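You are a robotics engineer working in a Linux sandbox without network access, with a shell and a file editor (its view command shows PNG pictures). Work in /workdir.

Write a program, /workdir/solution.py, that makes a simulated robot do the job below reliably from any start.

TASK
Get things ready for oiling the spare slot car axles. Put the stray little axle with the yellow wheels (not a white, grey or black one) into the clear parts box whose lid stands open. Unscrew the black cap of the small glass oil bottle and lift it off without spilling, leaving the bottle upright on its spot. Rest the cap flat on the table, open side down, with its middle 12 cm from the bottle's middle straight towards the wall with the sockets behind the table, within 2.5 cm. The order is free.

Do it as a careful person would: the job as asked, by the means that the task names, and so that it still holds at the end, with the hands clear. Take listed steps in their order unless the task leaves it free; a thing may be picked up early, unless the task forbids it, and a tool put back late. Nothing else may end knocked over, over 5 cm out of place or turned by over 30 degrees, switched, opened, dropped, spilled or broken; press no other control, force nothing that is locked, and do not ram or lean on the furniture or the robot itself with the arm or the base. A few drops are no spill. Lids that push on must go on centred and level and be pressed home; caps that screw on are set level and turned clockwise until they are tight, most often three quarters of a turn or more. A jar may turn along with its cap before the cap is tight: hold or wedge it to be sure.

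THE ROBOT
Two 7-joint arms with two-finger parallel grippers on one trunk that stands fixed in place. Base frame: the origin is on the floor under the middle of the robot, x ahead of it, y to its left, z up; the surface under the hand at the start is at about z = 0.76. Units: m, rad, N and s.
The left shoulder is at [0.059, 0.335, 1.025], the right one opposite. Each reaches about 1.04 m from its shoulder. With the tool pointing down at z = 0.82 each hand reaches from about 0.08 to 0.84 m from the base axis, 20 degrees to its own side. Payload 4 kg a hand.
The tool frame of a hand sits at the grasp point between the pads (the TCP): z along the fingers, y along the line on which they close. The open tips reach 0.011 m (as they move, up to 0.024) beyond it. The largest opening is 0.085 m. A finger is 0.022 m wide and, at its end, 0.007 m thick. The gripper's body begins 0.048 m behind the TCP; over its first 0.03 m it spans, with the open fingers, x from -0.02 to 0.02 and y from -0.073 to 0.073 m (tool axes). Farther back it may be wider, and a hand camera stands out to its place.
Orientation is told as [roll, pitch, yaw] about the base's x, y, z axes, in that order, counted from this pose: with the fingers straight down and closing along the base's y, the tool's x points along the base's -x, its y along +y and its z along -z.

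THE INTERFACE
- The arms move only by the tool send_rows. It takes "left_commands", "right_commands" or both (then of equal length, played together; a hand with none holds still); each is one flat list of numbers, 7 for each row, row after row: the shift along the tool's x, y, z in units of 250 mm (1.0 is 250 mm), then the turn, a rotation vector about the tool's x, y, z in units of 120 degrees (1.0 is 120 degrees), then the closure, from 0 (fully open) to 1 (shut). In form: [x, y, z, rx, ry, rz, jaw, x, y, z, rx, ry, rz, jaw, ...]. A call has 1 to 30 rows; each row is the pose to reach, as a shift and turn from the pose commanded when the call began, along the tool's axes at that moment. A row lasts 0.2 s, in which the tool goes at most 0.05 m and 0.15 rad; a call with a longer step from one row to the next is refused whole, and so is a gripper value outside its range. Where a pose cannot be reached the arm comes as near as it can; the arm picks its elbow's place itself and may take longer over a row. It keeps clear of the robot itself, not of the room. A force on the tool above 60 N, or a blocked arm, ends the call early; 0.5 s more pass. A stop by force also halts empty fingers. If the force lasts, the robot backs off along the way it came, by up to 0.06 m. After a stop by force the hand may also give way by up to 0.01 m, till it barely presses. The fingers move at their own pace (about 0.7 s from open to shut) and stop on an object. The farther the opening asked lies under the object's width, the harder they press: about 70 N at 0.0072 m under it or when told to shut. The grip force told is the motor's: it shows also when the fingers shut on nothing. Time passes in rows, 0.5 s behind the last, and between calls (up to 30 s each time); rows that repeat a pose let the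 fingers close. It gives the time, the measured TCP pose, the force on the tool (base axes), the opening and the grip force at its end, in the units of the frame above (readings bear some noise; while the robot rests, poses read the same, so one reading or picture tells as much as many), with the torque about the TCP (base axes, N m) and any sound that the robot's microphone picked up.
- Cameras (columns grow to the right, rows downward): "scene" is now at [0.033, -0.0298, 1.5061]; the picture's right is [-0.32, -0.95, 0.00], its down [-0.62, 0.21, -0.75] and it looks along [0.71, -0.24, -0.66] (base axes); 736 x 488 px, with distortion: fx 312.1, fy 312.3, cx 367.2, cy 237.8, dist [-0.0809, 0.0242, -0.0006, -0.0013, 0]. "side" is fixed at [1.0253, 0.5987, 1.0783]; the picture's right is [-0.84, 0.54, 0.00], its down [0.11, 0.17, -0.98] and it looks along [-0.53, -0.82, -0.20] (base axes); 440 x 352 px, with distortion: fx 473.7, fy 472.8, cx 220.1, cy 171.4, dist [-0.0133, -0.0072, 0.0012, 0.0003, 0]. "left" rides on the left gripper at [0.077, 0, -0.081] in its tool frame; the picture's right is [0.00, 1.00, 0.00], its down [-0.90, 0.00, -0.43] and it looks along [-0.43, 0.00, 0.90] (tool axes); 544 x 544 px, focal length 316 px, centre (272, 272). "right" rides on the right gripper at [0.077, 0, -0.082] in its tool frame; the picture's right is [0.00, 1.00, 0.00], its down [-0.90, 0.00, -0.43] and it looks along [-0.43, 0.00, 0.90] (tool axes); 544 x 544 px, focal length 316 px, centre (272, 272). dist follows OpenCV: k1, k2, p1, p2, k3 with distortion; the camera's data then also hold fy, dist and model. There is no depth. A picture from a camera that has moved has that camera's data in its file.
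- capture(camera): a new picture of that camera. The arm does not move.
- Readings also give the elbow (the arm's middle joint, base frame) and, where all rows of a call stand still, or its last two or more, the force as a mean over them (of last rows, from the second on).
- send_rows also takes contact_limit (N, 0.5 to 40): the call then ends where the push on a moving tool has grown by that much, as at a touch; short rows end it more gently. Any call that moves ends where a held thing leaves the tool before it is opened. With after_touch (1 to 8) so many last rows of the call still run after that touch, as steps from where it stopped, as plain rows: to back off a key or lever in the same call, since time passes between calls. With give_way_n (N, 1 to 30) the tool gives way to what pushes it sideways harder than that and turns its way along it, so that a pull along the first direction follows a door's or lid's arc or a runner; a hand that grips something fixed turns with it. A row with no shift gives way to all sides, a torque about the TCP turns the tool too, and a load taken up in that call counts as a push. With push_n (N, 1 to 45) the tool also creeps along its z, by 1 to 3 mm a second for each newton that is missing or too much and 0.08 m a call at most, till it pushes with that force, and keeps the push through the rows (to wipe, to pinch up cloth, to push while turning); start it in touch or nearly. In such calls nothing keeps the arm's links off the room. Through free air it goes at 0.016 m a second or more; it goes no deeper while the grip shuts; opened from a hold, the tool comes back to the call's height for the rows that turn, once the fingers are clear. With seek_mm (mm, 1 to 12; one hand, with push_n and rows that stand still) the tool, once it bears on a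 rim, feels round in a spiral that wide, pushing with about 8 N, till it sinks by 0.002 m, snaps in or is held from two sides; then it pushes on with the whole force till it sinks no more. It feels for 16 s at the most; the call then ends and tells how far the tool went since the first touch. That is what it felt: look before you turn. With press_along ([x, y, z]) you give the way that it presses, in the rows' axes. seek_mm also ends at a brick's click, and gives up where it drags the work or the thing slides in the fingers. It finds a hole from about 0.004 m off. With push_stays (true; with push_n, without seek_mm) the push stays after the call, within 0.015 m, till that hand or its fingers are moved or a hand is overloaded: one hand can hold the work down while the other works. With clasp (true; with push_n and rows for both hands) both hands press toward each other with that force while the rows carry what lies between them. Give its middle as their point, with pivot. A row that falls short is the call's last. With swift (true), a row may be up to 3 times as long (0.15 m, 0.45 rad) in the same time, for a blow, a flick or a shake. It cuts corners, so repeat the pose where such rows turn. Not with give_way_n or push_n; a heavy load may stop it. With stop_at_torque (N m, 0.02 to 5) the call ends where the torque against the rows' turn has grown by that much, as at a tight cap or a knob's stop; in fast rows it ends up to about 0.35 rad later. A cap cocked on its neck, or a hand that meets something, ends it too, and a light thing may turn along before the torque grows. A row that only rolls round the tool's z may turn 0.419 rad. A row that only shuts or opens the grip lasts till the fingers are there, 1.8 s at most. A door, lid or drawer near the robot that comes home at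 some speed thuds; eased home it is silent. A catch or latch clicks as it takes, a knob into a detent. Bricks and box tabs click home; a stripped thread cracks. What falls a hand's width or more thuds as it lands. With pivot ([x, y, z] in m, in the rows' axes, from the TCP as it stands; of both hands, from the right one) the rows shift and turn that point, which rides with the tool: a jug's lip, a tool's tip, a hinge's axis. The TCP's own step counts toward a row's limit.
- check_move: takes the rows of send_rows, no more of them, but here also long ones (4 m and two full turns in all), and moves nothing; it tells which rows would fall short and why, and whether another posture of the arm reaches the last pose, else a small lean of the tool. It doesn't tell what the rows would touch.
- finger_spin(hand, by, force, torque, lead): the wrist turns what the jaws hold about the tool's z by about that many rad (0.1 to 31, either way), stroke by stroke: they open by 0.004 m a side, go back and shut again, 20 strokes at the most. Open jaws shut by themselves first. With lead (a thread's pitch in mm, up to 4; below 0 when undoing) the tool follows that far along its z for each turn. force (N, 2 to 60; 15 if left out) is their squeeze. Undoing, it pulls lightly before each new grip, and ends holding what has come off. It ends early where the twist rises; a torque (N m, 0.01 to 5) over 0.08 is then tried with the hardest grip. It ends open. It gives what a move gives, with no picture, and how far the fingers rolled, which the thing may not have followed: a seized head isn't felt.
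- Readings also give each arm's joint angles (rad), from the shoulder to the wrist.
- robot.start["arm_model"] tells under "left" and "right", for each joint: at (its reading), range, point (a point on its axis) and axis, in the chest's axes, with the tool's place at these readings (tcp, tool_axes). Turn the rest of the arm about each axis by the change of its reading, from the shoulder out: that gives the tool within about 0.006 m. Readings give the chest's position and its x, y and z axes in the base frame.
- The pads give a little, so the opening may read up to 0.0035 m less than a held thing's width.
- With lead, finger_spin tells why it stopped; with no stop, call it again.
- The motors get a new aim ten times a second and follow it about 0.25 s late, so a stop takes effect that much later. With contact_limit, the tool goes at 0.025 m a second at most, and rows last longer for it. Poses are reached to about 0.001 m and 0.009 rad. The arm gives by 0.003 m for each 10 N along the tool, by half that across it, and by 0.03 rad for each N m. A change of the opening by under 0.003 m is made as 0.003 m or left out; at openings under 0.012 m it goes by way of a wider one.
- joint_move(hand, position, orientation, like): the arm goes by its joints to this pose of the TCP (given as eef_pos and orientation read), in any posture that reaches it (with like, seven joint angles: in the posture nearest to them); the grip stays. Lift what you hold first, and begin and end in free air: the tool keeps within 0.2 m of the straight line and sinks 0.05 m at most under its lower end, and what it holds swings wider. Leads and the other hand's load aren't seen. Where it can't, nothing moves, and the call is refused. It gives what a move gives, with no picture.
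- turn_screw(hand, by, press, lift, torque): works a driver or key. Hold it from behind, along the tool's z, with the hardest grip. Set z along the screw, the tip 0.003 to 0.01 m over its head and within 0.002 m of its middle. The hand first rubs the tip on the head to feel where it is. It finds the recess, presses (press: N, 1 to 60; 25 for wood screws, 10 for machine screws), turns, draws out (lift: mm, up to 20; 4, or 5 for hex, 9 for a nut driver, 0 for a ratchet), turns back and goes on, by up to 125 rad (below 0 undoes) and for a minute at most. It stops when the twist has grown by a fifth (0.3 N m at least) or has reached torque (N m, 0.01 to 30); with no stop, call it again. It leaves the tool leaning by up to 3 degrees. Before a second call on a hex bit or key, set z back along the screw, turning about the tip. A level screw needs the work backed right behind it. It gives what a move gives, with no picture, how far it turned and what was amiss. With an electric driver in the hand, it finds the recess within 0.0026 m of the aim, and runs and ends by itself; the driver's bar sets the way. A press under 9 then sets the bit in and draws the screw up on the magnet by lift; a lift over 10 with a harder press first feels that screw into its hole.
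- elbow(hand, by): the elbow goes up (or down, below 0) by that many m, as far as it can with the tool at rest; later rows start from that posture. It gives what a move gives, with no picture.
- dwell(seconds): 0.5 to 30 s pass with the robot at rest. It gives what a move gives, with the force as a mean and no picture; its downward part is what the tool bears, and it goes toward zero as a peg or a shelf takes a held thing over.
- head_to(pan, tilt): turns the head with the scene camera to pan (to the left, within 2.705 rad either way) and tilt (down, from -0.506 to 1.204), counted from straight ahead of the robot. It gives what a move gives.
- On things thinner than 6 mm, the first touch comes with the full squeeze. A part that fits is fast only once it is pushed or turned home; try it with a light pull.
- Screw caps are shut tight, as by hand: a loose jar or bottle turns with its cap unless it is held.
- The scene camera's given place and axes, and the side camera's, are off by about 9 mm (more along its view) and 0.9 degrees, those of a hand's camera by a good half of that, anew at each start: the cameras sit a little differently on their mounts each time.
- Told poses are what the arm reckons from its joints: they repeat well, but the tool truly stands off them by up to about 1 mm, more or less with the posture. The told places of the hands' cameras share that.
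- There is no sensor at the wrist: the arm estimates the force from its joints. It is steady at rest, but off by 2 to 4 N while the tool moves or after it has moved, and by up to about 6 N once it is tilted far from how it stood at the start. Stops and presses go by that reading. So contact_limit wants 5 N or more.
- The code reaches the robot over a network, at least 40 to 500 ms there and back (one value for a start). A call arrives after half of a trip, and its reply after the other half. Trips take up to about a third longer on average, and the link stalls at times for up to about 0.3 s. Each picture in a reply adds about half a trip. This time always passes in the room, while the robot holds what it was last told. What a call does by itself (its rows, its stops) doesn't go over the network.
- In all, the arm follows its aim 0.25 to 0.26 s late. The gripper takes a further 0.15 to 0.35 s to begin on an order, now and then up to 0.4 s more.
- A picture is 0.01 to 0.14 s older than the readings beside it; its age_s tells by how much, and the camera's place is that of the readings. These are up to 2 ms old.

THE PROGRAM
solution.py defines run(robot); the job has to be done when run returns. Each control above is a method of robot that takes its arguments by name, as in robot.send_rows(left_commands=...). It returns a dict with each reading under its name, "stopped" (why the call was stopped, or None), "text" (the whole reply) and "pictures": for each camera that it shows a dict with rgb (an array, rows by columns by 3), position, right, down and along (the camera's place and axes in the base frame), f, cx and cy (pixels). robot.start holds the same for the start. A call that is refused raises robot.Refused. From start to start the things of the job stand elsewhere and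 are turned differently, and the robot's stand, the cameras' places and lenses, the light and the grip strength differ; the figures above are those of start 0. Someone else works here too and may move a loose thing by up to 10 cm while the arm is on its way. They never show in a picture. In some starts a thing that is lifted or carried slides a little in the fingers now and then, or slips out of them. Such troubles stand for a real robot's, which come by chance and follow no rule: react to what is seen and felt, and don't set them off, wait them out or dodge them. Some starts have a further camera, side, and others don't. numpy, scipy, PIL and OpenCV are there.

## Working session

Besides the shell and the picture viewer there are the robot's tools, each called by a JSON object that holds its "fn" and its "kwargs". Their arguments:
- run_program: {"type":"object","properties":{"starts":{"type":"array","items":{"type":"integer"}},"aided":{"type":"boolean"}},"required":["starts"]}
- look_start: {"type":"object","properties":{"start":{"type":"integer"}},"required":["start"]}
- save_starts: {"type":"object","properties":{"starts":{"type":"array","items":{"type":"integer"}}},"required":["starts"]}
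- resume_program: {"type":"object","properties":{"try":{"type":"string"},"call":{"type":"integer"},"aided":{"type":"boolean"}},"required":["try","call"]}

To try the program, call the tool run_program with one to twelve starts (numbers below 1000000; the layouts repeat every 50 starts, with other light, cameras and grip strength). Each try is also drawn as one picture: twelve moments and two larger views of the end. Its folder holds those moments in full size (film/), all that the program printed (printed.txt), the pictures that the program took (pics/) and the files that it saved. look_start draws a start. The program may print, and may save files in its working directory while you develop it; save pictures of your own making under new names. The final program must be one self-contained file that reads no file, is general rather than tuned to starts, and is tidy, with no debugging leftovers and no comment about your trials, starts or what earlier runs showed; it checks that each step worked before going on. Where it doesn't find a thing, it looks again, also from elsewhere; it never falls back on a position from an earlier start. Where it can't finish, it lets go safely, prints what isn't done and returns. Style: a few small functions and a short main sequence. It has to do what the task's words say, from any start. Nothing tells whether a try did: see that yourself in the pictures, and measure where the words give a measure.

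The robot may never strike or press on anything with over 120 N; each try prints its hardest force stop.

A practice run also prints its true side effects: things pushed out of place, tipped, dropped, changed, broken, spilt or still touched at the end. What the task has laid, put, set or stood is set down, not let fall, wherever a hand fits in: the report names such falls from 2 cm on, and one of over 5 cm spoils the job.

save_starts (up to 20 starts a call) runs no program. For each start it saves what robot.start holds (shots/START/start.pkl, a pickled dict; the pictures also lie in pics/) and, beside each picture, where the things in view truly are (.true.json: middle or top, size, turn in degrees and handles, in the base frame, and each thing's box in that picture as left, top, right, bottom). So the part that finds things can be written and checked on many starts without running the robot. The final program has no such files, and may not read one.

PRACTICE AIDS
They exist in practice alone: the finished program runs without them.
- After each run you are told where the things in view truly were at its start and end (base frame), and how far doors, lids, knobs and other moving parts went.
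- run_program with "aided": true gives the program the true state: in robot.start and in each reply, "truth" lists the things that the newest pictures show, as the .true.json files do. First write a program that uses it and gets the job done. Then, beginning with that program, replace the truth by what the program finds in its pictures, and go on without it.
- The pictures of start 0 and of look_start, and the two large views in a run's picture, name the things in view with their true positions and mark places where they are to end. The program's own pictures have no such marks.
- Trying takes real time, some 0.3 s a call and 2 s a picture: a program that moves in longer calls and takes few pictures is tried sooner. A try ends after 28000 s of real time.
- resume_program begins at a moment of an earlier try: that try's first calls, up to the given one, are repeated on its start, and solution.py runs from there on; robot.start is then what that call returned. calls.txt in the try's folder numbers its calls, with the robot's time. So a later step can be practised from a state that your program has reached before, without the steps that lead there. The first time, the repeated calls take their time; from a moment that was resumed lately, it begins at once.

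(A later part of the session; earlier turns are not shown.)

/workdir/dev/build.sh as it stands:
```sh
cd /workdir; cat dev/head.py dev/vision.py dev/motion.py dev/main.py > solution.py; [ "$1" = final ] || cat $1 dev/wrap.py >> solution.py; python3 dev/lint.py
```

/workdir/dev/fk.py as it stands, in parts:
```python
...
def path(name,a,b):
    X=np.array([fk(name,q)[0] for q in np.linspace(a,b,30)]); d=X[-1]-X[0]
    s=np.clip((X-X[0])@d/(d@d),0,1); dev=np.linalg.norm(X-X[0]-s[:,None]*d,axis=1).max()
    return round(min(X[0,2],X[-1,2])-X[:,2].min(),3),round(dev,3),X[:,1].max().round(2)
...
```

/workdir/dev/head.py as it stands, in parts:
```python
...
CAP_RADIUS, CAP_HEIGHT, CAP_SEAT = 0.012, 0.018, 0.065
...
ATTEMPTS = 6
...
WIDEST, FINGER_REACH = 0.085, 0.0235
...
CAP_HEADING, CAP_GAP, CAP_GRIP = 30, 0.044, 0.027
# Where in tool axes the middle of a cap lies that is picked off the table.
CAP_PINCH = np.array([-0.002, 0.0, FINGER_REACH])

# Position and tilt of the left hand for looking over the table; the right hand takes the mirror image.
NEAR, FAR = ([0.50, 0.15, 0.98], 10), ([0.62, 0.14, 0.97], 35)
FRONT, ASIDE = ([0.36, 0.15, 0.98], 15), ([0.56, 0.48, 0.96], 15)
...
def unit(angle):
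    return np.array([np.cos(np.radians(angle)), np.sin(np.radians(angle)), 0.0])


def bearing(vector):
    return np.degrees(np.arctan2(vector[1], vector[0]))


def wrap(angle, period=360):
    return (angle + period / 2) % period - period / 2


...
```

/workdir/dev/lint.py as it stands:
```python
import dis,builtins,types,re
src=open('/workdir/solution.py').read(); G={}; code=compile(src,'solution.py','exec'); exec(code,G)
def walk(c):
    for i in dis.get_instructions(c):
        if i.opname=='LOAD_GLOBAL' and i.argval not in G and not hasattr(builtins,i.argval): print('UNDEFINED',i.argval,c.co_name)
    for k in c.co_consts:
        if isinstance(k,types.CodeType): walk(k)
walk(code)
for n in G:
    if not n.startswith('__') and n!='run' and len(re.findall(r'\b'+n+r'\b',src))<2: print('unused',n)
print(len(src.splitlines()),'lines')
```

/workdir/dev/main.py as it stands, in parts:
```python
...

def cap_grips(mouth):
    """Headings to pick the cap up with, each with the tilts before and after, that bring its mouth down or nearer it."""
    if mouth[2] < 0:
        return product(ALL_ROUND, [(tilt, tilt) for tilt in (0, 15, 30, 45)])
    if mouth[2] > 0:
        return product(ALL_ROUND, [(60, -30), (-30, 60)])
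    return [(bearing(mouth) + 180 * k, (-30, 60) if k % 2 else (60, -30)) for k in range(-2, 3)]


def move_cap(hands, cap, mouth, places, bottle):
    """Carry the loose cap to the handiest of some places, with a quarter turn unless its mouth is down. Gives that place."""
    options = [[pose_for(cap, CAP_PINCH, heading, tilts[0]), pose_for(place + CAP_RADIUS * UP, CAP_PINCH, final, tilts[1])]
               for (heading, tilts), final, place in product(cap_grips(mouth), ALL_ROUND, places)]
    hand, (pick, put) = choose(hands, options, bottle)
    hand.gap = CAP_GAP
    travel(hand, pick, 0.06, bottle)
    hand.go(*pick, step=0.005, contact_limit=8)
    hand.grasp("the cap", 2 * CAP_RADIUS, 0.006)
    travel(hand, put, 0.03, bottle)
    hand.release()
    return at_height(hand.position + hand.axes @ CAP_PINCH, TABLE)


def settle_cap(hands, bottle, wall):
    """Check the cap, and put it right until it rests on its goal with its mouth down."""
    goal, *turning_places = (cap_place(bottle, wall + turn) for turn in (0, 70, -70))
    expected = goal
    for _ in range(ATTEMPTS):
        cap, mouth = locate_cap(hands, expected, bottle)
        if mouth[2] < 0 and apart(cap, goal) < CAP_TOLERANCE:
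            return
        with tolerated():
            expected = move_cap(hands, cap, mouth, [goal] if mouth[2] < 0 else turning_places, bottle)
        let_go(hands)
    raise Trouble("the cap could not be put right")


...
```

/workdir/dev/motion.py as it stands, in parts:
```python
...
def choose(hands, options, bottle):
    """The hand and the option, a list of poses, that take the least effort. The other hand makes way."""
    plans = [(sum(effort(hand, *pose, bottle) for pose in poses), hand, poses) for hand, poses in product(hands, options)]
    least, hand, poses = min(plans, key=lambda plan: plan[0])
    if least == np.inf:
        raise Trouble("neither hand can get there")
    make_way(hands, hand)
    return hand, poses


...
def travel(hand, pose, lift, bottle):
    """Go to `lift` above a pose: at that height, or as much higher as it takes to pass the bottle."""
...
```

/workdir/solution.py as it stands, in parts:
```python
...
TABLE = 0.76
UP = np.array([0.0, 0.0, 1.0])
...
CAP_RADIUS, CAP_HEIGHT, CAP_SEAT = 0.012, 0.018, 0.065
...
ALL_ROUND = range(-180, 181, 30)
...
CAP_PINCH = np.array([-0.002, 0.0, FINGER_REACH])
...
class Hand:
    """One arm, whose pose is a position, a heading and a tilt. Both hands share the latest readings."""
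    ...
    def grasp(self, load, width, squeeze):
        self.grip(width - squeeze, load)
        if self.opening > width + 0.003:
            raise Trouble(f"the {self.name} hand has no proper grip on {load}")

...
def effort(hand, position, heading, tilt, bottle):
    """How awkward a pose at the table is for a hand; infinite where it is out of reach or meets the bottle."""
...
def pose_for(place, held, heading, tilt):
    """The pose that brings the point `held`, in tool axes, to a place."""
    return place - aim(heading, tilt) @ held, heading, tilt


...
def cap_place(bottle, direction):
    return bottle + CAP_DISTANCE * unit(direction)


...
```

```bash
cd /workdir && sh dev/build.sh final && ls shots | head -60 | tr '\n' ' ' && cat > dev/t13.py <<'E'
import sys, pickle; sys.path.insert(0,'/workdir')
from solution import *
class R: pass
r=R(); r.start=pickle.load(open('shots/0/start.pkl','rb'))
hands=[Hand(r,n,dict(r.start)) for n in ('left','right')]
for bx,by in product((.49,.54,.59),(.03,.13)):
    b=np.array([bx,by,TABLE])
    for turn in (70,-70):
        p=cap_place(b,turn)+CAP_RADIUS*UP
        for h in hands:
            f=lambda t:[a for a in ALL_ROUND if effort(h,*pose_for(p,CAP_PINCH,a,t),b)<np.inf]
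            print(bx,by,turn,h.name,'-30:',f(-30),' 60:',f(60))
E
python3 dev/t13.py
```

```text
760 lines
0 1 10 11 12 13 14 15 16 17 18 19 2 20 21 22 23 24 25 26 27 28 29 3 30 31 32 33 34 35 36 37 38 39 4 5 6 7 8 9 0.49 0.03 70 left -30: [-150, -60, -30, 0, 30, 60, 90]  60: [-120, -90]
0.49 0.03 70 right -30: [-60, 150, 180]  60: [-30, 0, 120]
0.49 0.03 -70 left -30: [-150, -120, 30, 60]  60: [-120, 0, 30]
0.49 0.03 -70 right -30: [-90, -60, -30, 0, 30, 60, 150]  60: [90, 120]
0.49 0.13 70 left -30: [-60, -30, 0, 30, 60, 90, 120]  60: [-120, -90, -60, 120]
0.49 0.13 70 right -30: [-60, 180]  60: [0, 120]
0.49 0.13 -70 left -30: [-150, -120, -90, 30, 60]  60: [-120, 0, 30, 60]
0.49 0.13 -70 right -30: [-90, -60, -30, 150]  60: [0, 60, 90, 120]
0.54 0.03 70 left -30: [-150, -60, 30, 60, 90]  60: [-120, -90, -60]
0.54 0.03 70 right -30: [-60, 150]  60: [-30, 0, 120]
0.54 0.03 -70 left -30: [-150, 60]  60: [-120, 0, 30]
0.54 0.03 -70 right -30: [-90, -60, -30, 150]  60: [0, 60, 90, 120]
0.54 0.13 70 left -30: [-60, -30, 0, 30, 60, 90, 120]  60: [-120, -90, -60]
0.54 0.13 70 right -30: [180]  60: [0]
0.54 0.13 -70 left -30: [-150, -120, 30, 60]  60: [-120, 0, 30, 60]
0.54 0.13 -70 right -30: [-90, -60, 150]  60: [0, 30, 60, 90, 120]
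0.59 0.03 70 left -30: [-150, 60, 90]  60: [-120, -90, -60, 0]
0.59 0.03 70 right -30: [150]  60: [-30, 0]
0.59 0.03 -70 left -30: [-150, 60]  60: [0, 30]
0.59 0.03 -70 right -30: [-90, -60, 150]  60: [0, 30, 60, 90, 120]
0.59 0.13 70 left -30: [-60, 60, 90, 120]  60: [-90, -60]
0.59 0.13 70 right -30: [180]  60: [0]
0.59 0.13 -70 left -30: [-150, -120, 60]  60: [-120, 0, 30, 60]
0.59 0.13 -70 right -30: [-90, -60, 150]  60: [0, 30, 60, 90]
```

```bash
cd /workdir && python3 - <<'E'
import re
p='dev/main.py'; s=open(p).read()
a=s.index('def cap_grips'); b=s.index('    hand.gap = CAP_GAP\n    travel(hand, pick')
s=s[:a]+'''def cap_grips(mouth):
    """Headings to pick the cap up with, each with the tilts that bring its mouth down or nearer it.

    A cap on its side may also just be laid out anew; a third tilt is then the one for taking it up again."""
    if mouth[2] < 0:
        return product(ALL_ROUND, [(tilt, tilt) for tilt in (0, 15, 30, 45)])
    if mouth[2] > 0:
        return product(ALL_ROUND, QUARTER_TURNS)
    return [(bearing(mouth) + 180 * k, tilts) for k in range(-2, 3) for turn in [QUARTER_TURNS[k % 2]]
            for tilts in (turn, (25, 25, turn[0]), (45, 45, turn[0]), (-25, -25, turn[0]))]


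def move_cap(hands, cap, mouth, places, bottle):
    """Carry the loose cap to the handiest of some places, turning it unless its mouth is down. Gives that place."""
    options = [[pose_for(cap, CAP_PINCH, heading, tilts[0]),
                *(pose_for(place + CAP_RADIUS * UP, CAP_PINCH, final, tilt) for tilt in tilts[1:])]
               for (heading, tilts), final, place in product(cap_grips(mouth), ALL_ROUND, places)]
    hand, (pick, put, *_) = choose(hands, options, bottle)
'''+s[b:]
s=s.replace('''    expected = goal
    for _ in range(ATTEMPTS):''','''    expected = goal
    for _ in range(2 * ATTEMPTS):''')
open(p,'w').write(s)
p='dev/head.py'; s=open(p).read()
s=s.replace('''CAP_PINCH = np.array([-0.002, 0.0, FINGER_REACH])
''','''CAP_PINCH = np.array([-0.002, 0.0, FINGER_REACH])
# The hand's tilts before and after it gives the cap a quarter turn, one way or the other.
QUARTER_TURNS = [(60, -30), (-30, 60)]
''')
open(p,'w').write(s)
p='dev/motion.py'; s=open(p).read()
s=s.replace('''"""The hand and the option, a list of poses, that take the least effort. The other hand makes way."""''','''"""The hand and the option, a list of poses, that take the fewest poses and least effort. The other hand makes way."""''')
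s=s.replace("min(plans, key=lambda plan: plan[0])","min(plans, key=lambda plan: plan[0] + 1000 * len(plan[2]))")
open(p,'w').write(s)
E
sh dev/build.sh final
cat > dev/t14.py <<'E'
import sys, pickle, time; sys.path.insert(0,'/workdir')
import solution
from solution import *
class R: pass
r=R(); r.start=pickle.load(open('shots/0/start.pkl','rb'))
hands=[Hand(r,n,dict(r.start)) for n in ('left','right')]
rng=np.random.default_rng(0); res={}
for i in range(400):
    b=np.array([rng.choice([.49,.54,.59]),rng.choice([.03,.08,.13]),TABLE])
    cap=b+rng.uniform(.035,.17)*unit(rng.normal(0,50))+CAP_RADIUS*UP; mouth=unit(rng.uniform(0,360))
    ok=[len(t) for (hd,t),h in product(cap_grips(mouth),hands) if effort(h,*pose_for(cap,CAP_PINCH,hd,t[0]),b)<np.inf]
    k=min(ok,default=0); res[k]=res.get(k,0)+1
    if k==0 and res[k]<25: print(b[:2],(cap-b)[:2].round(3),round(bearing(mouth)))
print(res)
E
python3 dev/t14.py
```

```text
766 lines
[0.59 0.08] [0.061 0.038] 6
[0.54 0.13] [ 0.018 -0.035] 63
[0.49 0.08] [ 0.069 -0.052] -7
[0.59 0.13] [ 0.019 -0.039] 54
[0.54 0.13] [0.097 0.004] 179
[0.54 0.13] [0.033 0.03 ] 155
[0.59 0.03] [0.085 0.029] 16
[0.49 0.08] [ 0.044 -0.011] 99
[0.54 0.03] [ 0.044 -0.074] 176
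[0.59 0.08] [ 0.04  -0.017] 32
[0.54 0.13] [0.002 0.044] 137
[0.59 0.03] [ 0.069 -0.048] -165
[0.54 0.13] [0.103 0.003] -31
[0.59 0.13] [ 0.048 -0.069] -20
[0.59 0.08] [0.035 0.011] -102
[0.59 0.03] [0.044 0.009] -151
[0.59 0.08] [0.015 0.038] -20
[0.59 0.08] [ 0.054 -0.03 ] 34
[0.59 0.08] [ 0.057 -0.001] -38
[0.49 0.03] [0.042 0.013] -64
[0.59 0.08] [ 0.071 -0.022] 130
[0.54 0.08] [0.054 0.007] 156
[0.59 0.13] [ 0.06  -0.039] 9
[0.59 0.03] [ 0.034 -0.058] -171
{0: 61, 2: 204, 3: 135}
```

```bash
cd /workdir && cat > dev/t14.py <<'E'
import sys, pickle, time; sys.path.insert(0,'/workdir')
import solution
from solution import *
class R: pass
r=R(); r.start=pickle.load(open('shots/0/start.pkl','rb'))
hands=[Hand(r,n,dict(r.start)) for n in ('left','right')]
rng=np.random.default_rng(0); res={}
for i in range(400):
    b=np.array([rng.choice([.49,.54,.59]),rng.choice([.03,.08,.13]),TABLE])
    cap=b+rng.uniform(.035,.17)*unit(rng.normal(0,50))+CAP_RADIUS*UP; mouth=unit(rng.uniform(0,360))
    g=list(cap_grips(mouth))+[(bearing(mouth)+90+180*k,(t,t,0,0)) for k in range(-2,2) for t in (0,25,45)]
    ok=[len(t) for (hd,t),h in product(g,hands) if effort(h,*pose_for(cap,CAP_PINCH,hd,t[0]),b)<np.inf]
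    k=min(ok,default=0); res[k]=res.get(k,0)+1
    if k==0 and res[k]<25: print(b[:2],(cap-b)[:2].round(3),round(bearing(mouth)))
print(res)
E
python3 dev/t14.py
```

```text
[0.54 0.13] [ 0.018 -0.035] 63
[0.59 0.08] [0.035 0.011] -102
[0.59 0.03] [0.044 0.009] -151
[0.59 0.08] [ 0.073 -0.034] -47
[0.59 0.03] [ 0.078 -0.037] 137
{4: 56, 2: 204, 0: 5, 3: 135}
```

```bash
cd /workdir && python3 - <<'E'
p='dev/main.py'; s=open(p).read()
a=s.index('def cap_grips'); b=s.index('    hand, (pick, put, *_)')
s=s[:a]+'''def cap_moves(mouth):
    """Ways to bring the cap's mouth down or nearer it: the hand's headings and tilts for picking up and putting down.

    A cap on its side may also just be laid out anew, so that a third heading and tilt can take it up for turning."""
    if mouth[2]:
        yield from product(product(ALL_ROUND, ALL_ROUND), NO_TURNS if mouth[2] < 0 else QUARTER_TURNS)
        return
    for offset, final in product(range(-360, 361, 90), ALL_ROUND):
        heading = bearing(mouth) + offset
        if offset % 180 == 0:
            yield (heading, final), QUARTER_TURNS[offset // 180 % 2]
        for tilts in NO_TURNS[1:]:
            yield (heading, final, wrap(final - offset)), (*tilts, QUARTER_TURNS[0][0])


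def move_cap(hands, cap, mouth, places, bottle):
    """Carry the loose cap to the handiest of some places, turning it unless its mouth is down. Gives that place."""
    options = [[pose_for(place + CAP_RADIUS * UP if k else cap, CAP_PINCH, *grip) for k, grip in enumerate(zip(*move))]
               for move, place in product(cap_moves(mouth), places)]
'''+s[b:]
s=s.replace('''hand.grasp("the cap", 2 * CAP_RADIUS, 0.006)''','''hand.grasp("the cap", CAP_HEIGHT if abs(hand.axes[:, 1] @ mouth) > 0.7 else 2 * CAP_RADIUS, 0.006)''')
open(p,'w').write(s)
p='dev/head.py'; s=open(p).read()
s=s.replace('''# The hand's tilts before and after it gives the cap a quarter turn, one way or the other.
QUARTER_TURNS = [(60, -30), (-30, 60)]
''','''# The hand's tilts at picking the cap up and at putting it down: to keep it as it lies, or to tip it over.
NO_TURNS, QUARTER_TURNS = [(0, 0), (15, 15), (30, 30), (45, 45)], [(60, -30), (-30, 60)]
''')
open(p,'w').write(s)
E
sh dev/build.sh final
cat > dev/t14.py <<'E'
import sys, pickle, time; sys.path.insert(0,'/workdir')
import solution
from solution import *
class R: pass
r=R(); r.start=pickle.load(open('shots/0/start.pkl','rb'))
hands=[Hand(r,n,dict(r.start)) for n in ('left','right')]
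solution.make_way=lambda *a:None
rng=np.random.default_rng(0); res={}
t0=time.time()
for i in range(40):
    b=np.array([rng.choice([.49,.54,.59]),rng.choice([.03,.08,.13]),TABLE])
    cap=b+rng.uniform(.035,.17)*unit(rng.normal(0,50))+CAP_RADIUS*UP; mouth=unit(rng.uniform(0,360))
    places=[cap_place(b,t) for t in (70,-70)]
    options = [[pose_for(place + CAP_RADIUS * UP if k else cap, CAP_PINCH, *grip) for k, grip in enumerate(zip(*move))]
               for move, place in product(cap_moves(mouth), places)]
    try:
        h,poses=choose(hands,options,b); print(b[:2],(cap-b)[:2].round(3),round(bearing(mouth)),h.name,[(round(p[1]),p[2]) for p in poses])
    except Trouble: print('none')
print((time.time()-t0)/40)
E
python3 dev/t14.py; sed -i 's/^FAULTS = .*/FAULTS = set("capdrop".split())/' dev/fault.py; sh dev/build.sh dev/fault.py
```

```text
768 lines
[0.59 0.08] [0.061 0.038] 6 left [(-84, 15), (-60, 15), (30, 60)]
[0.49 0.13] [0.066 0.144] -97 left [(-97, 60), (0, -30)]
[0.54 0.08] [ 0.138 -0.083] 1 left [(1, 60), (30, -30)]
[0.54 0.13] [ 0.018 -0.035] 63 right [(153, 15), (90, 15), (0, 60)]
[0.49 0.13] [0.101 0.038] 152 left [(-28, 15), (90, 15), (-90, 60)]
[0.54 0.03] [ 0.043 -0.028] -127 left [(-127, 60), (30, -30)]
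[0.49 0.08] [ 0.069 -0.052] -7 left [(83, 15), (0, 15), (-90, 60)]
[0.54 0.13] [ 0.078 -0.095] 140 left [(-40, 15), (90, 15), (-90, 60)]
[0.59 0.03] [0.13  0.025] 112 right [(22, 15), (0, 15), (90, 60)]
[0.54 0.08] [0.12  0.098] 129 left [(-51, 15), (90, 15), (-90, 60)]
[0.59 0.08] [0.03  0.072] 122 left [(-58, 15), (90, 15), (-90, 60)]
[0.59 0.08] [0.046 0.148] -136 left [(44, -30), (-90, 60)]
[0.49 0.03] [0.14  0.045] 86 right [(86, 60), (0, -30)]
none
[0.59 0.08] [ 0.073 -0.122] 19 left [(19, 60), (60, -30)]
[0.54 0.08] [0.003 0.062] -151 left [(29, -30), (-90, 60)]
[0.59 0.03] [0.024 0.123] -21 right [(-21, 60), (-60, -30)]
[0.49 0.08] [0.049 0.002] -26 right [(154, 15), (-60, 15), (120, 60)]
[0.54 0.08] [-0.003  0.164] -2 right [(-2, 60), (-60, -30)]
[0.54 0.13] [0.097 0.004] 179 left [(-1, 15), (90, 15), (-90, 60)]
[0.54 0.08] [ 0.133 -0.046] -96 left [(-96, 60), (30, -30)]
[0.59 0.13] [0.141 0.078] -98 left [(82, -30), (-60, 60)]
[0.59 0.13] [ 0.16  -0.041] -49 left [(-49, 60), (60, -30)]
[0.49 0.13] [0.16  0.036] -10 right [(170, -30), (90, 60)]
[0.54 0.13] [ 0.057 -0.134] 84 right [(84, 60), (-60, -30)]
[0.59 0.13] [ 0.158 -0.023] -166 left [(-76, 15), (0, 15), (-90, 60)]
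[0.54 0.08] [ 0.131 -0.094] -96 left [(-96, 60), (30, -30)]
none
[0.49 0.13] [0.086 0.059] 24 left [(24, 15), (-90, 15), (-90, 60)]
[0.54 0.13] [0.033 0.03 ] 155 left [(-115, 15), (0, 15), (-90, 60)]
[0.59 0.13] [0.111 0.007] 87 right [(87, 60), (-60, -30)]
[0.49 0.13] [ 0.021 -0.062] -149 right [(121, 15), (0, 15), (90, 60)]
[0.59 0.08] [ 0.089 -0.114] 104 right [(-76, -30), (90, 60)]
[0.54 0.08] [ 0.145 -0.002] -15 left [(-15, 15), (-90, 15), (-90, 60)]
[0.54 0.08] [-0.052 -0.097] -55 right [(125, -30), (90, 60)]
[0.59 0.03] [0.085 0.029] 16 left [(16, 15), (-60, 15), (-60, 60)]
[0.54 0.13] [-0.008 -0.091] 4 left [(4, 60), (30, -30)]
none
[0.59 0.13] [ 0.162 -0.002] -49 left [(-49, 60), (60, -30)]
[0.54 0.03] [ 0.044 -0.074] 176 right [(86, 15), (0, 15), (90, 60)]
0.3350620329380035
unused time
848 lines
```

{"fn": "run_program", "kwargs": {"starts": [30,326,29], "aided": true}}

```text
start 30: the program ran to its end; ended at 319 s after 130 calls; force stops 0; side effects: none; picture: runs/028_start30/film.png
truly, at the start (base frame, m): front axle middle [0.528, -0.031, 0.764], turned -99.0 degrees; parts box middle [0.829, -0.003, 0.77], turned -90.0 degrees; axle oil bottle middle [0.54, 0.08, 0.8], turned -90.0 degrees; lid middle [0.54, 0.08, 0.834], turned -90.0 degrees; work table front strip top [0.575, 0.0, 0.76], turned -90.0 degrees; throttle plunger middle [0.822, 0.27, 0.81], slid to -0.0 (shut 0.0, open 0.013); speed controller middle [0.83, 0.27, 0.779], turned -90.0 degrees
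truly, at the end (base frame, m): front axle middle [0.843, 0.032, 0.776], turned -90.0 degrees; parts box middle [0.829, -0.003, 0.77], turned -90.0 degrees; axle oil bottle middle [0.54, 0.08, 0.8], turned -91.0 degrees; lid middle [0.66, 0.079, 0.769], turned 103.0 degrees; work table front strip top [0.575, 0.0, 0.76], turned -90.0 degrees; slot car middle [0.78, 0.505, 0.778], turned 90.0 degrees; parts brush middle [0.78, -0.51, 0.768], turned -82.0 degrees; slot car middle [0.825, 0.495, 0.778], turned 90.0 degrees; pit board middle [0.825, 0.5, 0.764], turned -90.0 degrees; pliers middle [0.842, -0.5, 0.768], turned -96.0 degrees; slot car middle [0.87, 0.508, 0.777], turned 90.0 degrees; sponge middle [0.8, -0.69, 0.776]; throttle plunger middle [0.822, 0.27, 0.81], slid to -0.0 (shut 0.0, open 0.013); rear wheelset middle [0.838, -0.305, 0.769], turned -115.0 degrees; speed controller middle [0.83, 0.27, 0.779], turned -90.0 degrees; parts tray middle [0.825, -0.27, 0.767], turned -90.0 degrees
truly, parts that move: throttle plunger slides from 0 (shut) to 13 (open) mm: -0 at the start, -0 to -0 on the way, -0 at the end
> dropping the cap [0.614  0.0806 0.878 ] -27 15
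Trouble: the cap is not in the left hand
Trouble: the cap is not to be seen
Done: axle in the box
Done: bottle open and upright on its spot
Done: cap at rest behind the bottle

start 326: the program ran to its end; ended at 204 s after 99 calls; force stops 0; side effects: axle oil/cap was dropped, not set down; picture: runs/028_start326/film.png
truly, at the start (base frame, m): front axle middle [0.735, 0.026, 0.764], turned -72.0 degrees; parts box middle [0.879, 0.047, 0.77], turned -90.0 degrees; axle oil bottle middle [0.59, 0.13, 0.8], turned -90.0 degrees; lid middle [0.59, 0.13, 0.834], turned -90.0 degrees; work table front strip top [0.625, 0.05, 0.76], turned -90.0 degrees
truly, at the end (base frame, m): front axle middle [0.893, 0.081, 0.777], turned -87.0 degrees; parts box middle [0.879, 0.047, 0.77], turned -90.0 degrees; axle oil bottle middle [0.589, 0.13, 0.8], turned -90.0 degrees; lid middle [0.711, 0.129, 0.769], turned -69.0 degrees; work table front strip top [0.625, 0.05, 0.76], turned -90.0 degrees; parts brush middle [0.83, -0.46, 0.768], turned -82.0 degrees; slot car middle [0.83, 0.555, 0.778], turned 90.0 degrees; slot car middle [0.875, 0.545, 0.778], turned 90.0 degrees; pit board middle [0.875, 0.55, 0.764], turned -90.0 degrees; sponge middle [0.85, -0.64, 0.776]; pliers middle [0.892, -0.45, 0.768], turned -96.0 degrees; throttle plunger middle [0.872, 0.32, 0.81], slid to -0.0 (shut 0.0, open 0.013); speed controller middle [0.88, 0.32, 0.779], turned -90.0 degrees; cleaning rag middle [0.692, -0.672, 0.623], its own corners [[0.574, -0.565, 0.623], [0.583, -0.783, 0.624], [0.803, -0.774, 0.623], [0.794, -0.557, 0.624]], 100% lying open; slot car middle [0.92, 0.558, 0.777], turned 90.0 degrees; rear wheelset middle [0.888, -0.255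, 0.769], turned -115.0 degrees
truly, parts that move: throttle plunger slides from 0 (shut) to 13 (open) mm: -0 at the start, -0 to -0 on the way, -0 at the end; parts box lid turns from 0 (shut) to 172 (open) degrees: 172 at the start, 172 to 172 on the way, 172 at the end
> dropping the cap [0.6609 0.1299 0.8788] -68 44
Trouble: the cap is not in the left hand
Trouble: the cap is not to be seen
Done: axle in the box
Done: bottle open and upright on its spot
Done: cap at rest behind the bottle

start 29: the program ran to its end; ended at 222 s after 102 calls; force stops 0; side effects: none; picture: runs/028_start29/film.png
truly, at the start (base frame, m): front axle middle [0.62, -0.226, 0.764], turned -59.0 degrees; parts box middle [0.879, -0.003, 0.77], turned -90.0 degrees; axle oil bottle middle [0.59, 0.08, 0.8], turned -90.0 degrees; lid middle [0.59, 0.08, 0.834], turned -90.0 degrees; work table front strip top [0.625, 0.0, 0.76], turned -90.0 degrees; scorched armature middle [0.849, -0.268, 0.768], turned -98.0 degrees; split tyre middle [0.855, -0.235, 0.767], turned -90.0 degrees
truly, at the end (base frame, m): front axle middle [0.894, 0.032, 0.776], turned -92.0 degrees; parts box middle [0.879, -0.003, 0.77], turned -90.0 degrees; axle oil bottle middle [0.59, 0.08, 0.8], turned -90.0 degrees; lid middle [0.708, 0.082, 0.769], turned 0.0 degrees; work table front strip top [0.625, 0.0, 0.76], turned -90.0 degrees; slot car middle [0.83, 0.505, 0.778], turned 90.0 degrees; parts brush middle [0.83, -0.51, 0.768], turned -82.0 degrees; slot car middle [0.875, 0.495, 0.778], turned 90.0 degrees; pit board middle [0.875, 0.5, 0.764], turned -90.0 degrees; pliers middle [0.892, -0.5, 0.768], turned -96.0 degrees; sponge middle [0.85, -0.69,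 0.776]; slot car middle [0.92, 0.508, 0.777], turned 90.0 degrees; throttle plunger middle [0.872, 0.27, 0.81], slid to -0.0 (shut 0.0, open 0.013); scorched armature middle [0.849, -0.268, 0.768], turned -98.0 degrees; rear wheelset middle [0.888, -0.305, 0.769], turned -115.0 degrees; speed controller middle [0.88, 0.27, 0.779], turned -90.0 degrees
truly, parts that move: throttle plunger slides from 0 (shut) to 13 (open) mm: -0 at the start, -0 to -0 on the way, -0 at the end
> dropping the cap [0.648  0.0823 0.8793] -60 14
Trouble: the cap is not in the left hand
Trouble: the cap is not to be seen
Done: axle in the box
Done: bottle open and upright on its spot
Done: cap at rest behind the bottle
```

```bash
cd /workdir && cat dev/log.py dev/wrap.py; python3 dev/log.py 028_start326 100 210 | cut -c1-230
```

```text
import re,sys
lo,hi=float(sys.argv[2]),float(sys.argv[3]); t=0
for l in open(f'runs/{sys.argv[1]}/log.txt'):
    if l[0]==' ':
        if lo<=t<=hi and 'look' not in l[:9]: print(l.strip()[:60])
        continue
    b=re.findall(r'\[[^\]]*\]',l); h=l.split(); t=float(h[0]); o=eval(b[1]); st=l.split(b[3])[1].strip()
    if lo<=t<=hi: print(h[0],h[1][:9],h[3],re.sub(r'(\.\d\d\d)\d+',r'\1',b[0]).replace(' ',''),round((o[2]*57.3)%360-180),round(o[1]*57.3),l.split(b[2])[1].split()[0],b[3].replace(' ',''),st[:70].replace('None',''))


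import pickle, sys, time
LOG = []
_run = run
class Spy:
    def __init__(s, robot):
        s.r = robot; s.start = robot.start; s.Refused = robot.Refused; s.last = {}; s.read = dict(robot.start)
    def __getattr__(s, control):
        def f(**kw):
            r = getattr(s.r, control)(**kw); s.read.update(r); R = s.read
            n = kw.get('hand') or kw.get('camera') or ('left' if 'left_commands' in kw else 'right')
            fr = sys._getframe(); names = []
            while fr and fr.f_code.co_name not in ('attempt', 'run'): names.append(fr.f_code.co_name); fr = fr.f_back
            tag = [x for x in names if x not in ('f', 'call', 'play', 'go', 'look', '<genexpr>', 'first')][:1] or ['-']
            T = {}
            for i, t in enumerate(r.get('truth', [])):
                if t['name'] != 'front axle' or i == 0: T.setdefault(t['name'], t)
            with open('log.txt', 'a') as o:
                if control == 'capture':
                    LOG.append(dict(tag=tag[0], hand=n, pic=r['pictures'][n], p=np.array(R[n + '_eef_pos']), R=tool_axes(R[n + '_orientation']), opening=R[n + '_opening'], truth=r.get('truth', [])))
                    print('   look', len(LOG) - 1, tag[0], n, file=o)
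                else:
                    print(R['time_s'], tag[0], control[:5], n[0], R[n + '_eef_pos'], R[n + '_orientation'], R[n + '_contact_force'], R[n + '_opening'], R[n + '_finger_force'], np.round(R[n + '_joint angles'], 1).tolist(), R['stopped'], R.get('sound') if 'sound' in r else '', file=o)
                for nm in ('front axle', 'parts box', 'axle oil bottle', 'lid'):
                    t = T.get(nm)
                    if t:
                        if nm in s.last and np.linalg.norm(np.subtract(t['centre'], s.last[nm])) > 0.002:
                            print('      ', nm, t['centre'], t.get('yaw'), t.get('size'), file=o)
                            if min(R['left_opening'], R['right_opening']) > 0.043 and np.linalg.norm(np.subtract(t['centre'], s.last[nm])) > 0.006: print('MOVED', R['time_s'], nm, s.last[nm], t['centre'])
                        s.last[nm] = t['centre']
            return r
        return f
def run(robot):
    try: _run(Spy(robot))
    finally: pickle.dump(LOG, open('log.pkl', 'wb'))
121.3 unscrew l [0.589,0.129,0.860] 170 0 0.0238 [0.7,0.8,0.7,1.3,-0.5,1.1,-2.9] it has come off its thread and is still held
lid [0.589, 0.13, 0.843] -129.0 [0.024, 0.024, 0.018]
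122.6 unscrew l [0.589,0.129,0.878] 170 0 0.0238 [0.7,0.8,0.7,1.3,-0.5,1.2,-3.0] 
lid [0.589, 0.13, 0.861] -129.0 [0.024, 0.024, 0.018]
127.0 lower_cap l [0.625,0.128,0.878] 48 23 0.0238 [0.7,0.8,0.4,1.3,0.2,1.0,-1.4] 
lid [0.63, 0.134, 0.862] 110.0 [0.024, 0.024, 0.018]
131.1 lower_cap l [0.660,0.129,0.878] -68 44 0.0238 [-0.6,1.2,-1.3,1.5,0.8,0.6,0.6] 
lid [0.666, 0.119, 0.866] 0.0 [0.024, 0.024, 0.018]
132.5 lower_cap l [0.661,0.130,0.878] -68 44 0.0304 [-0.6,1.2,-1.3,1.5,0.8,0.6,0.6] 
lid [0.622, 0.215, 0.769] -9.0 [0.024, 0.024, 0.018]
136.2 lower_cap l [0.660,0.128,0.879] 20 0 0.0185 [0.1,1.0,-0.5,0.9,0.4,1.3,-0.9] 
137.2 rise l [0.660,0.128,0.889] 20 0 0.0185 [0.1,1.0,-0.5,0.9,0.4,1.3,-0.9] 
138.3 set_down r [0.587,0.122,0.788] 75 74 0.0307 [0.2,1.2,-0.2,1.7,1.1,-1.0,-0.1] stopped in row 3 (right hand): the force on the tool changed by as muc
139.7 grip r [0.587,0.122,0.788] 75 74 0.0393 [0.2,1.2,-0.2,1.7,1.1,-1.0,-0.1] 
141.2 grip r [0.587,0.122,0.788] 75 74 0.0848 [0.2,1.2,-0.2,1.7,1.1,-1.0,-0.1] 
143.0 release r [0.569,0.056,0.807] 76 74 0.0848 [0.1,1.2,-0.2,1.8,1.2,-1.0,-0.1] 
144.5 rise r [0.57,0.056,0.889] 76 74 0.0848 [0.1,1.0,-0.2,1.8,1.3,-1.0,-0.3] 
147.0 visit r [0.450,-0.180,1.009] 75 74 0.0848 [-0.5,0.6,-0.1,2.2,1.8,-1.3,-0.4] 
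154.4 swing r [0.559,-0.479,0.959] 0 15 0.0848 [-0.5,0.4,-0.2,1.7,-0.0,0.8,0.3] 
156.2 travel l [0.708,0.128,0.835] -10 0 0.0446 [0.1,1.1,-0.5,0.7,0.5,1.4,-0.3] 
158.8 travel l [0.71,0.129,0.835] -70 0 0.0446 [0.1,1.2,-0.7,0.7,0.7,1.4,0.7] 
160.4 rise l [0.709,0.129,0.890] -70 0 0.0446 [0.1,1.1,-0.7,0.6,0.6,1.6,0.7] 
162.1 rise l [0.709,0.129,0.949] -70 0 0.0851 [0.2,1.1,-0.7,0.4,0.6,1.7,0.8] 
166.7 swing l [0.500,0.149,0.980] 0 10 0.0851 [0.3,0.4,-0.2,1.7,0.2,1.0,-0.6] 
168.6 travel l [0.619,0.215,0.873] -10 0 0.0446 [0.1,0.8,-0.2,1.3,0.2,1.1,-0.2] 
169.7 travel l [0.619,0.214,0.835] -10 0 0.0446 [0.1,0.8,-0.2,1.3,0.2,1.0,-0.2] 
172.3 travel l [0.62,0.214,0.834] -70 0 0.0446 [-0.0,0.9,-0.5,1.3,0.4,1.1,0.7] 
173.9 rise l [0.620,0.214,0.853] -70 0 0.0446 [-0.0,0.9,-0.5,1.3,0.4,1.1,0.7] 
177.7 travel l [0.624,0.215,0.852] 30 0 0.0446 [0.2,0.8,-0.0,1.3,0.0,1.0,-0.7] 
180.8 move_cap l [0.623,0.216,0.791] 30 0 0.0446 [0.2,0.9,-0.1,1.3,0.1,0.9,-0.8] 
182.9 grip l [0.623,0.216,0.792] 30 0 0.0238 [0.2,0.9,-0.1,1.3,0.1,0.9,-0.8] 
183.8 rise l [0.623,0.216,0.826] 30 0 0.0238 [0.2,0.8,-0.1,1.3,0.1,1.0,-0.8] 
lid [0.622, 0.216, 0.803] -9.0 [0.024, 0.024, 0.018]
186.4 travel l [0.711,0.127,0.824] -30 0 0.0238 [0.2,1.1,-0.3,0.7,0.2,1.3,0.1] 
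lid [0.71, 0.128, 0.801] -69.0 [0.024, 0.024, 0.018]
189.8 set_down l [0.712,0.127,0.792] -30 0 0.0238 [0.2,1.2,-0.3,0.7,0.2,1.3,0.1] stopped in row 14 (left hand): the force on the tool changed by as muc
lid [0.711, 0.129, 0.769] -69.0 [0.024, 0.024, 0.018]
191.1 grip l [0.712,0.127,0.792] -30 0 0.0323 [0.2,1.2,-0.3,0.7,0.3,1.3,0.1] 
192.6 rise l [0.711,0.128,0.890] -30 0 0.0323 [0.2,1.1,-0.3,0.6,0.2,1.5,0.1] 
194.0 travel l [0.710,0.129,0.834] -10 0 0.0446 [0.2,1.1,-0.2,0.7,0.2,1.4,-0.2] 
196.7 travel l [0.71,0.127,0.834] -70 0 0.0446 [0.2,1.1,-0.4,0.7,0.3,1.4,0.8] 
198.2 rise l [0.71,0.128,0.890] -70 0 0.0446 [0.2,1.1,-0.4,0.6,0.3,1.5,0.8] 
199.9 rise l [0.710,0.128,0.949] -70 0 0.0848 [0.2,1.1,-0.4,0.4,0.3,1.7,0.8] 
203.8 swing l [0.559,0.480,0.960] 0 15 0.0848 [-0.4,0.4,-0.1,1.7,-0.0,0.8,0.3] 
```

View /workdir/runs/028_start326/film.png

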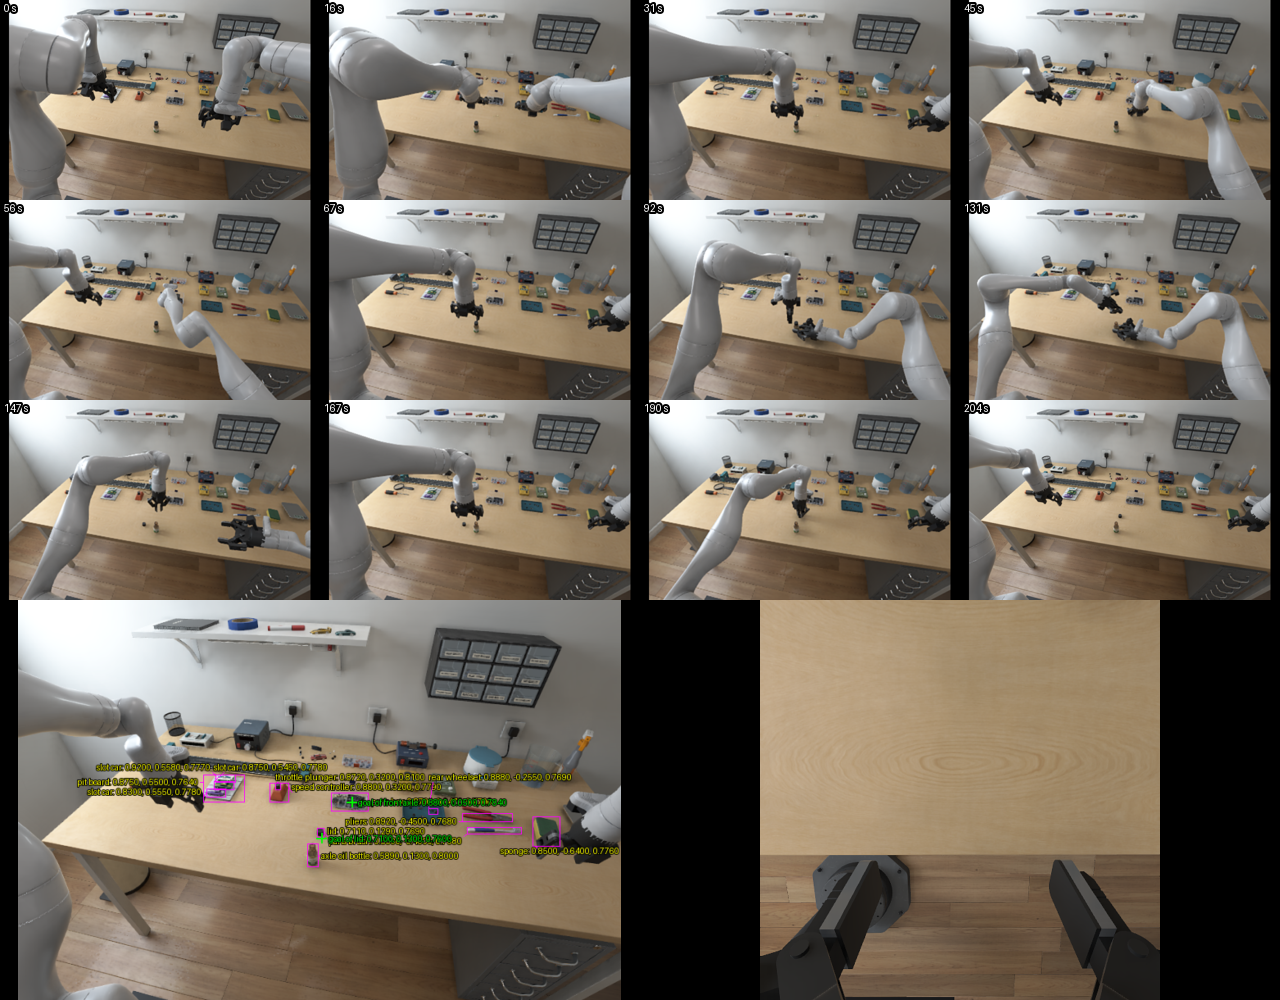

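```bash
cd /workdir && python3 dev/log.py 028_start30 125 330 | grep -E "move_cap|grip l|set_down|lid|grip r" | cut -c1-110
```

```text
lid [0.54, 0.08, 0.842] -130.0 [0.024, 0.024, 0.018]
lid [0.539, 0.079, 0.861] -130.0 [0.024, 0.024, 0.018]
lid [0.579, 0.082, 0.86] 128.0 [0.024, 0.024, 0.018]
lid [0.618, 0.079, 0.861] 33.0 [0.024, 0.024, 0.018]
lid [0.699, 0.043, 0.769] 120.0 [0.024, 0.024, 0.018]
166.9 set_down r [0.538,0.072,0.788] 75 74 0.0308 [0.1,1.2,-0.2,1.9,1.1,-1.1,0.0] stopped in row 2 (right hand
168.7 grip r [0.538,0.072,0.788] 74 74 0.0405 [0.1,1.2,-0.2,1.9,1.1,-1.1,0.0] 
170.7 grip r [0.538,0.072,0.788] 74 74 0.0852 [0.1,1.2,-0.2,1.9,1.1,-1.1,0.0] 
226.8 move_cap l [0.689,0.059,0.782] -60 60 0.0444 [-0.5,1.4,-1.0,1.6,0.4,-0.0,1.0] 
229.3 grip l [0.689,0.059,0.782] -60 60 0.0228 [-0.5,1.4,-1.0,1.6,0.4,-0.0,1.0] 
lid [0.699, 0.043, 0.808] 120.0 [0.024, 0.024, 0.018]
lid [0.581, 0.193, 0.802] -25.0 [0.024, 0.024, 0.018]
239.5 set_down l [0.592,0.199,0.790] 30 -30 0.0228 [0.2,1.2,0.2,0.9,-0.5,1.6,-0.4] stopped in row 14 (left han
lid [0.581, 0.193, 0.772] -31.0 [0.024, 0.024, 0.018]
241.1 grip l [0.592,0.199,0.790] 30 -30 0.032 [0.2,1.2,0.2,0.9,-0.5,1.6,-0.4] 
lid [0.58, 0.195, 0.772] 120.0 [0.024, 0.024, 0.018]
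259.6 move_cap l [0.569,0.187,0.790] -144 -30 0.044 [0.6,0.8,0.1,1.9,0.9,0.5,1.1] 
261.5 grip l [0.569,0.187,0.790] -144 -30 0.024 [0.6,0.8,0.1,1.9,0.9,0.5,1.1] 
lid [0.581, 0.194, 0.817] 119.0 [0.024, 0.024, 0.018]
lid [0.582, 0.193, 0.822] 103.0 [0.024, 0.024, 0.018]
lid [0.581, 0.192, 0.802] 103.0 [0.024, 0.024, 0.018]
272.4 set_down l [0.581,0.212,0.783] -90 60 0.024 [-0.7,1.3,-0.7,1.5,-0.4,0.9,2.2] stopped in row 13 (left han
lid [0.582, 0.193, 0.77] 103.0 [0.024, 0.024, 0.018]
274.1 grip l [0.581,0.212,0.783] -90 60 0.0328 [-0.7,1.3,-0.7,1.5,-0.4,0.9,2.2] 
292.6 move_cap l [0.583,0.192,0.792] -30 0 0.0435 [0.4,0.8,0.3,1.5,-0.3,0.9,0.5] 
295.0 grip l [0.583,0.192,0.792] -30 0 0.0231 [0.4,0.8,0.3,1.5,-0.3,0.9,0.5] 
lid [0.582, 0.194, 0.802] 103.0 [0.024, 0.024, 0.018]
lid [0.66, 0.079, 0.801] 103.0 [0.024, 0.024, 0.018]
302.2 set_down l [0.662,0.077,0.792] -30 0 0.0231 [0.5,1.1,0.3,0.9,-0.3,1.2,0.3] stopped in row 14 (left hand)
lid [0.66, 0.079, 0.769] 103.0 [0.024, 0.024, 0.018]
303.9 grip l [0.662,0.077,0.792] -30 0 0.0325 [0.5,1.1,0.3,0.9,-0.3,1.2,0.3] 
```

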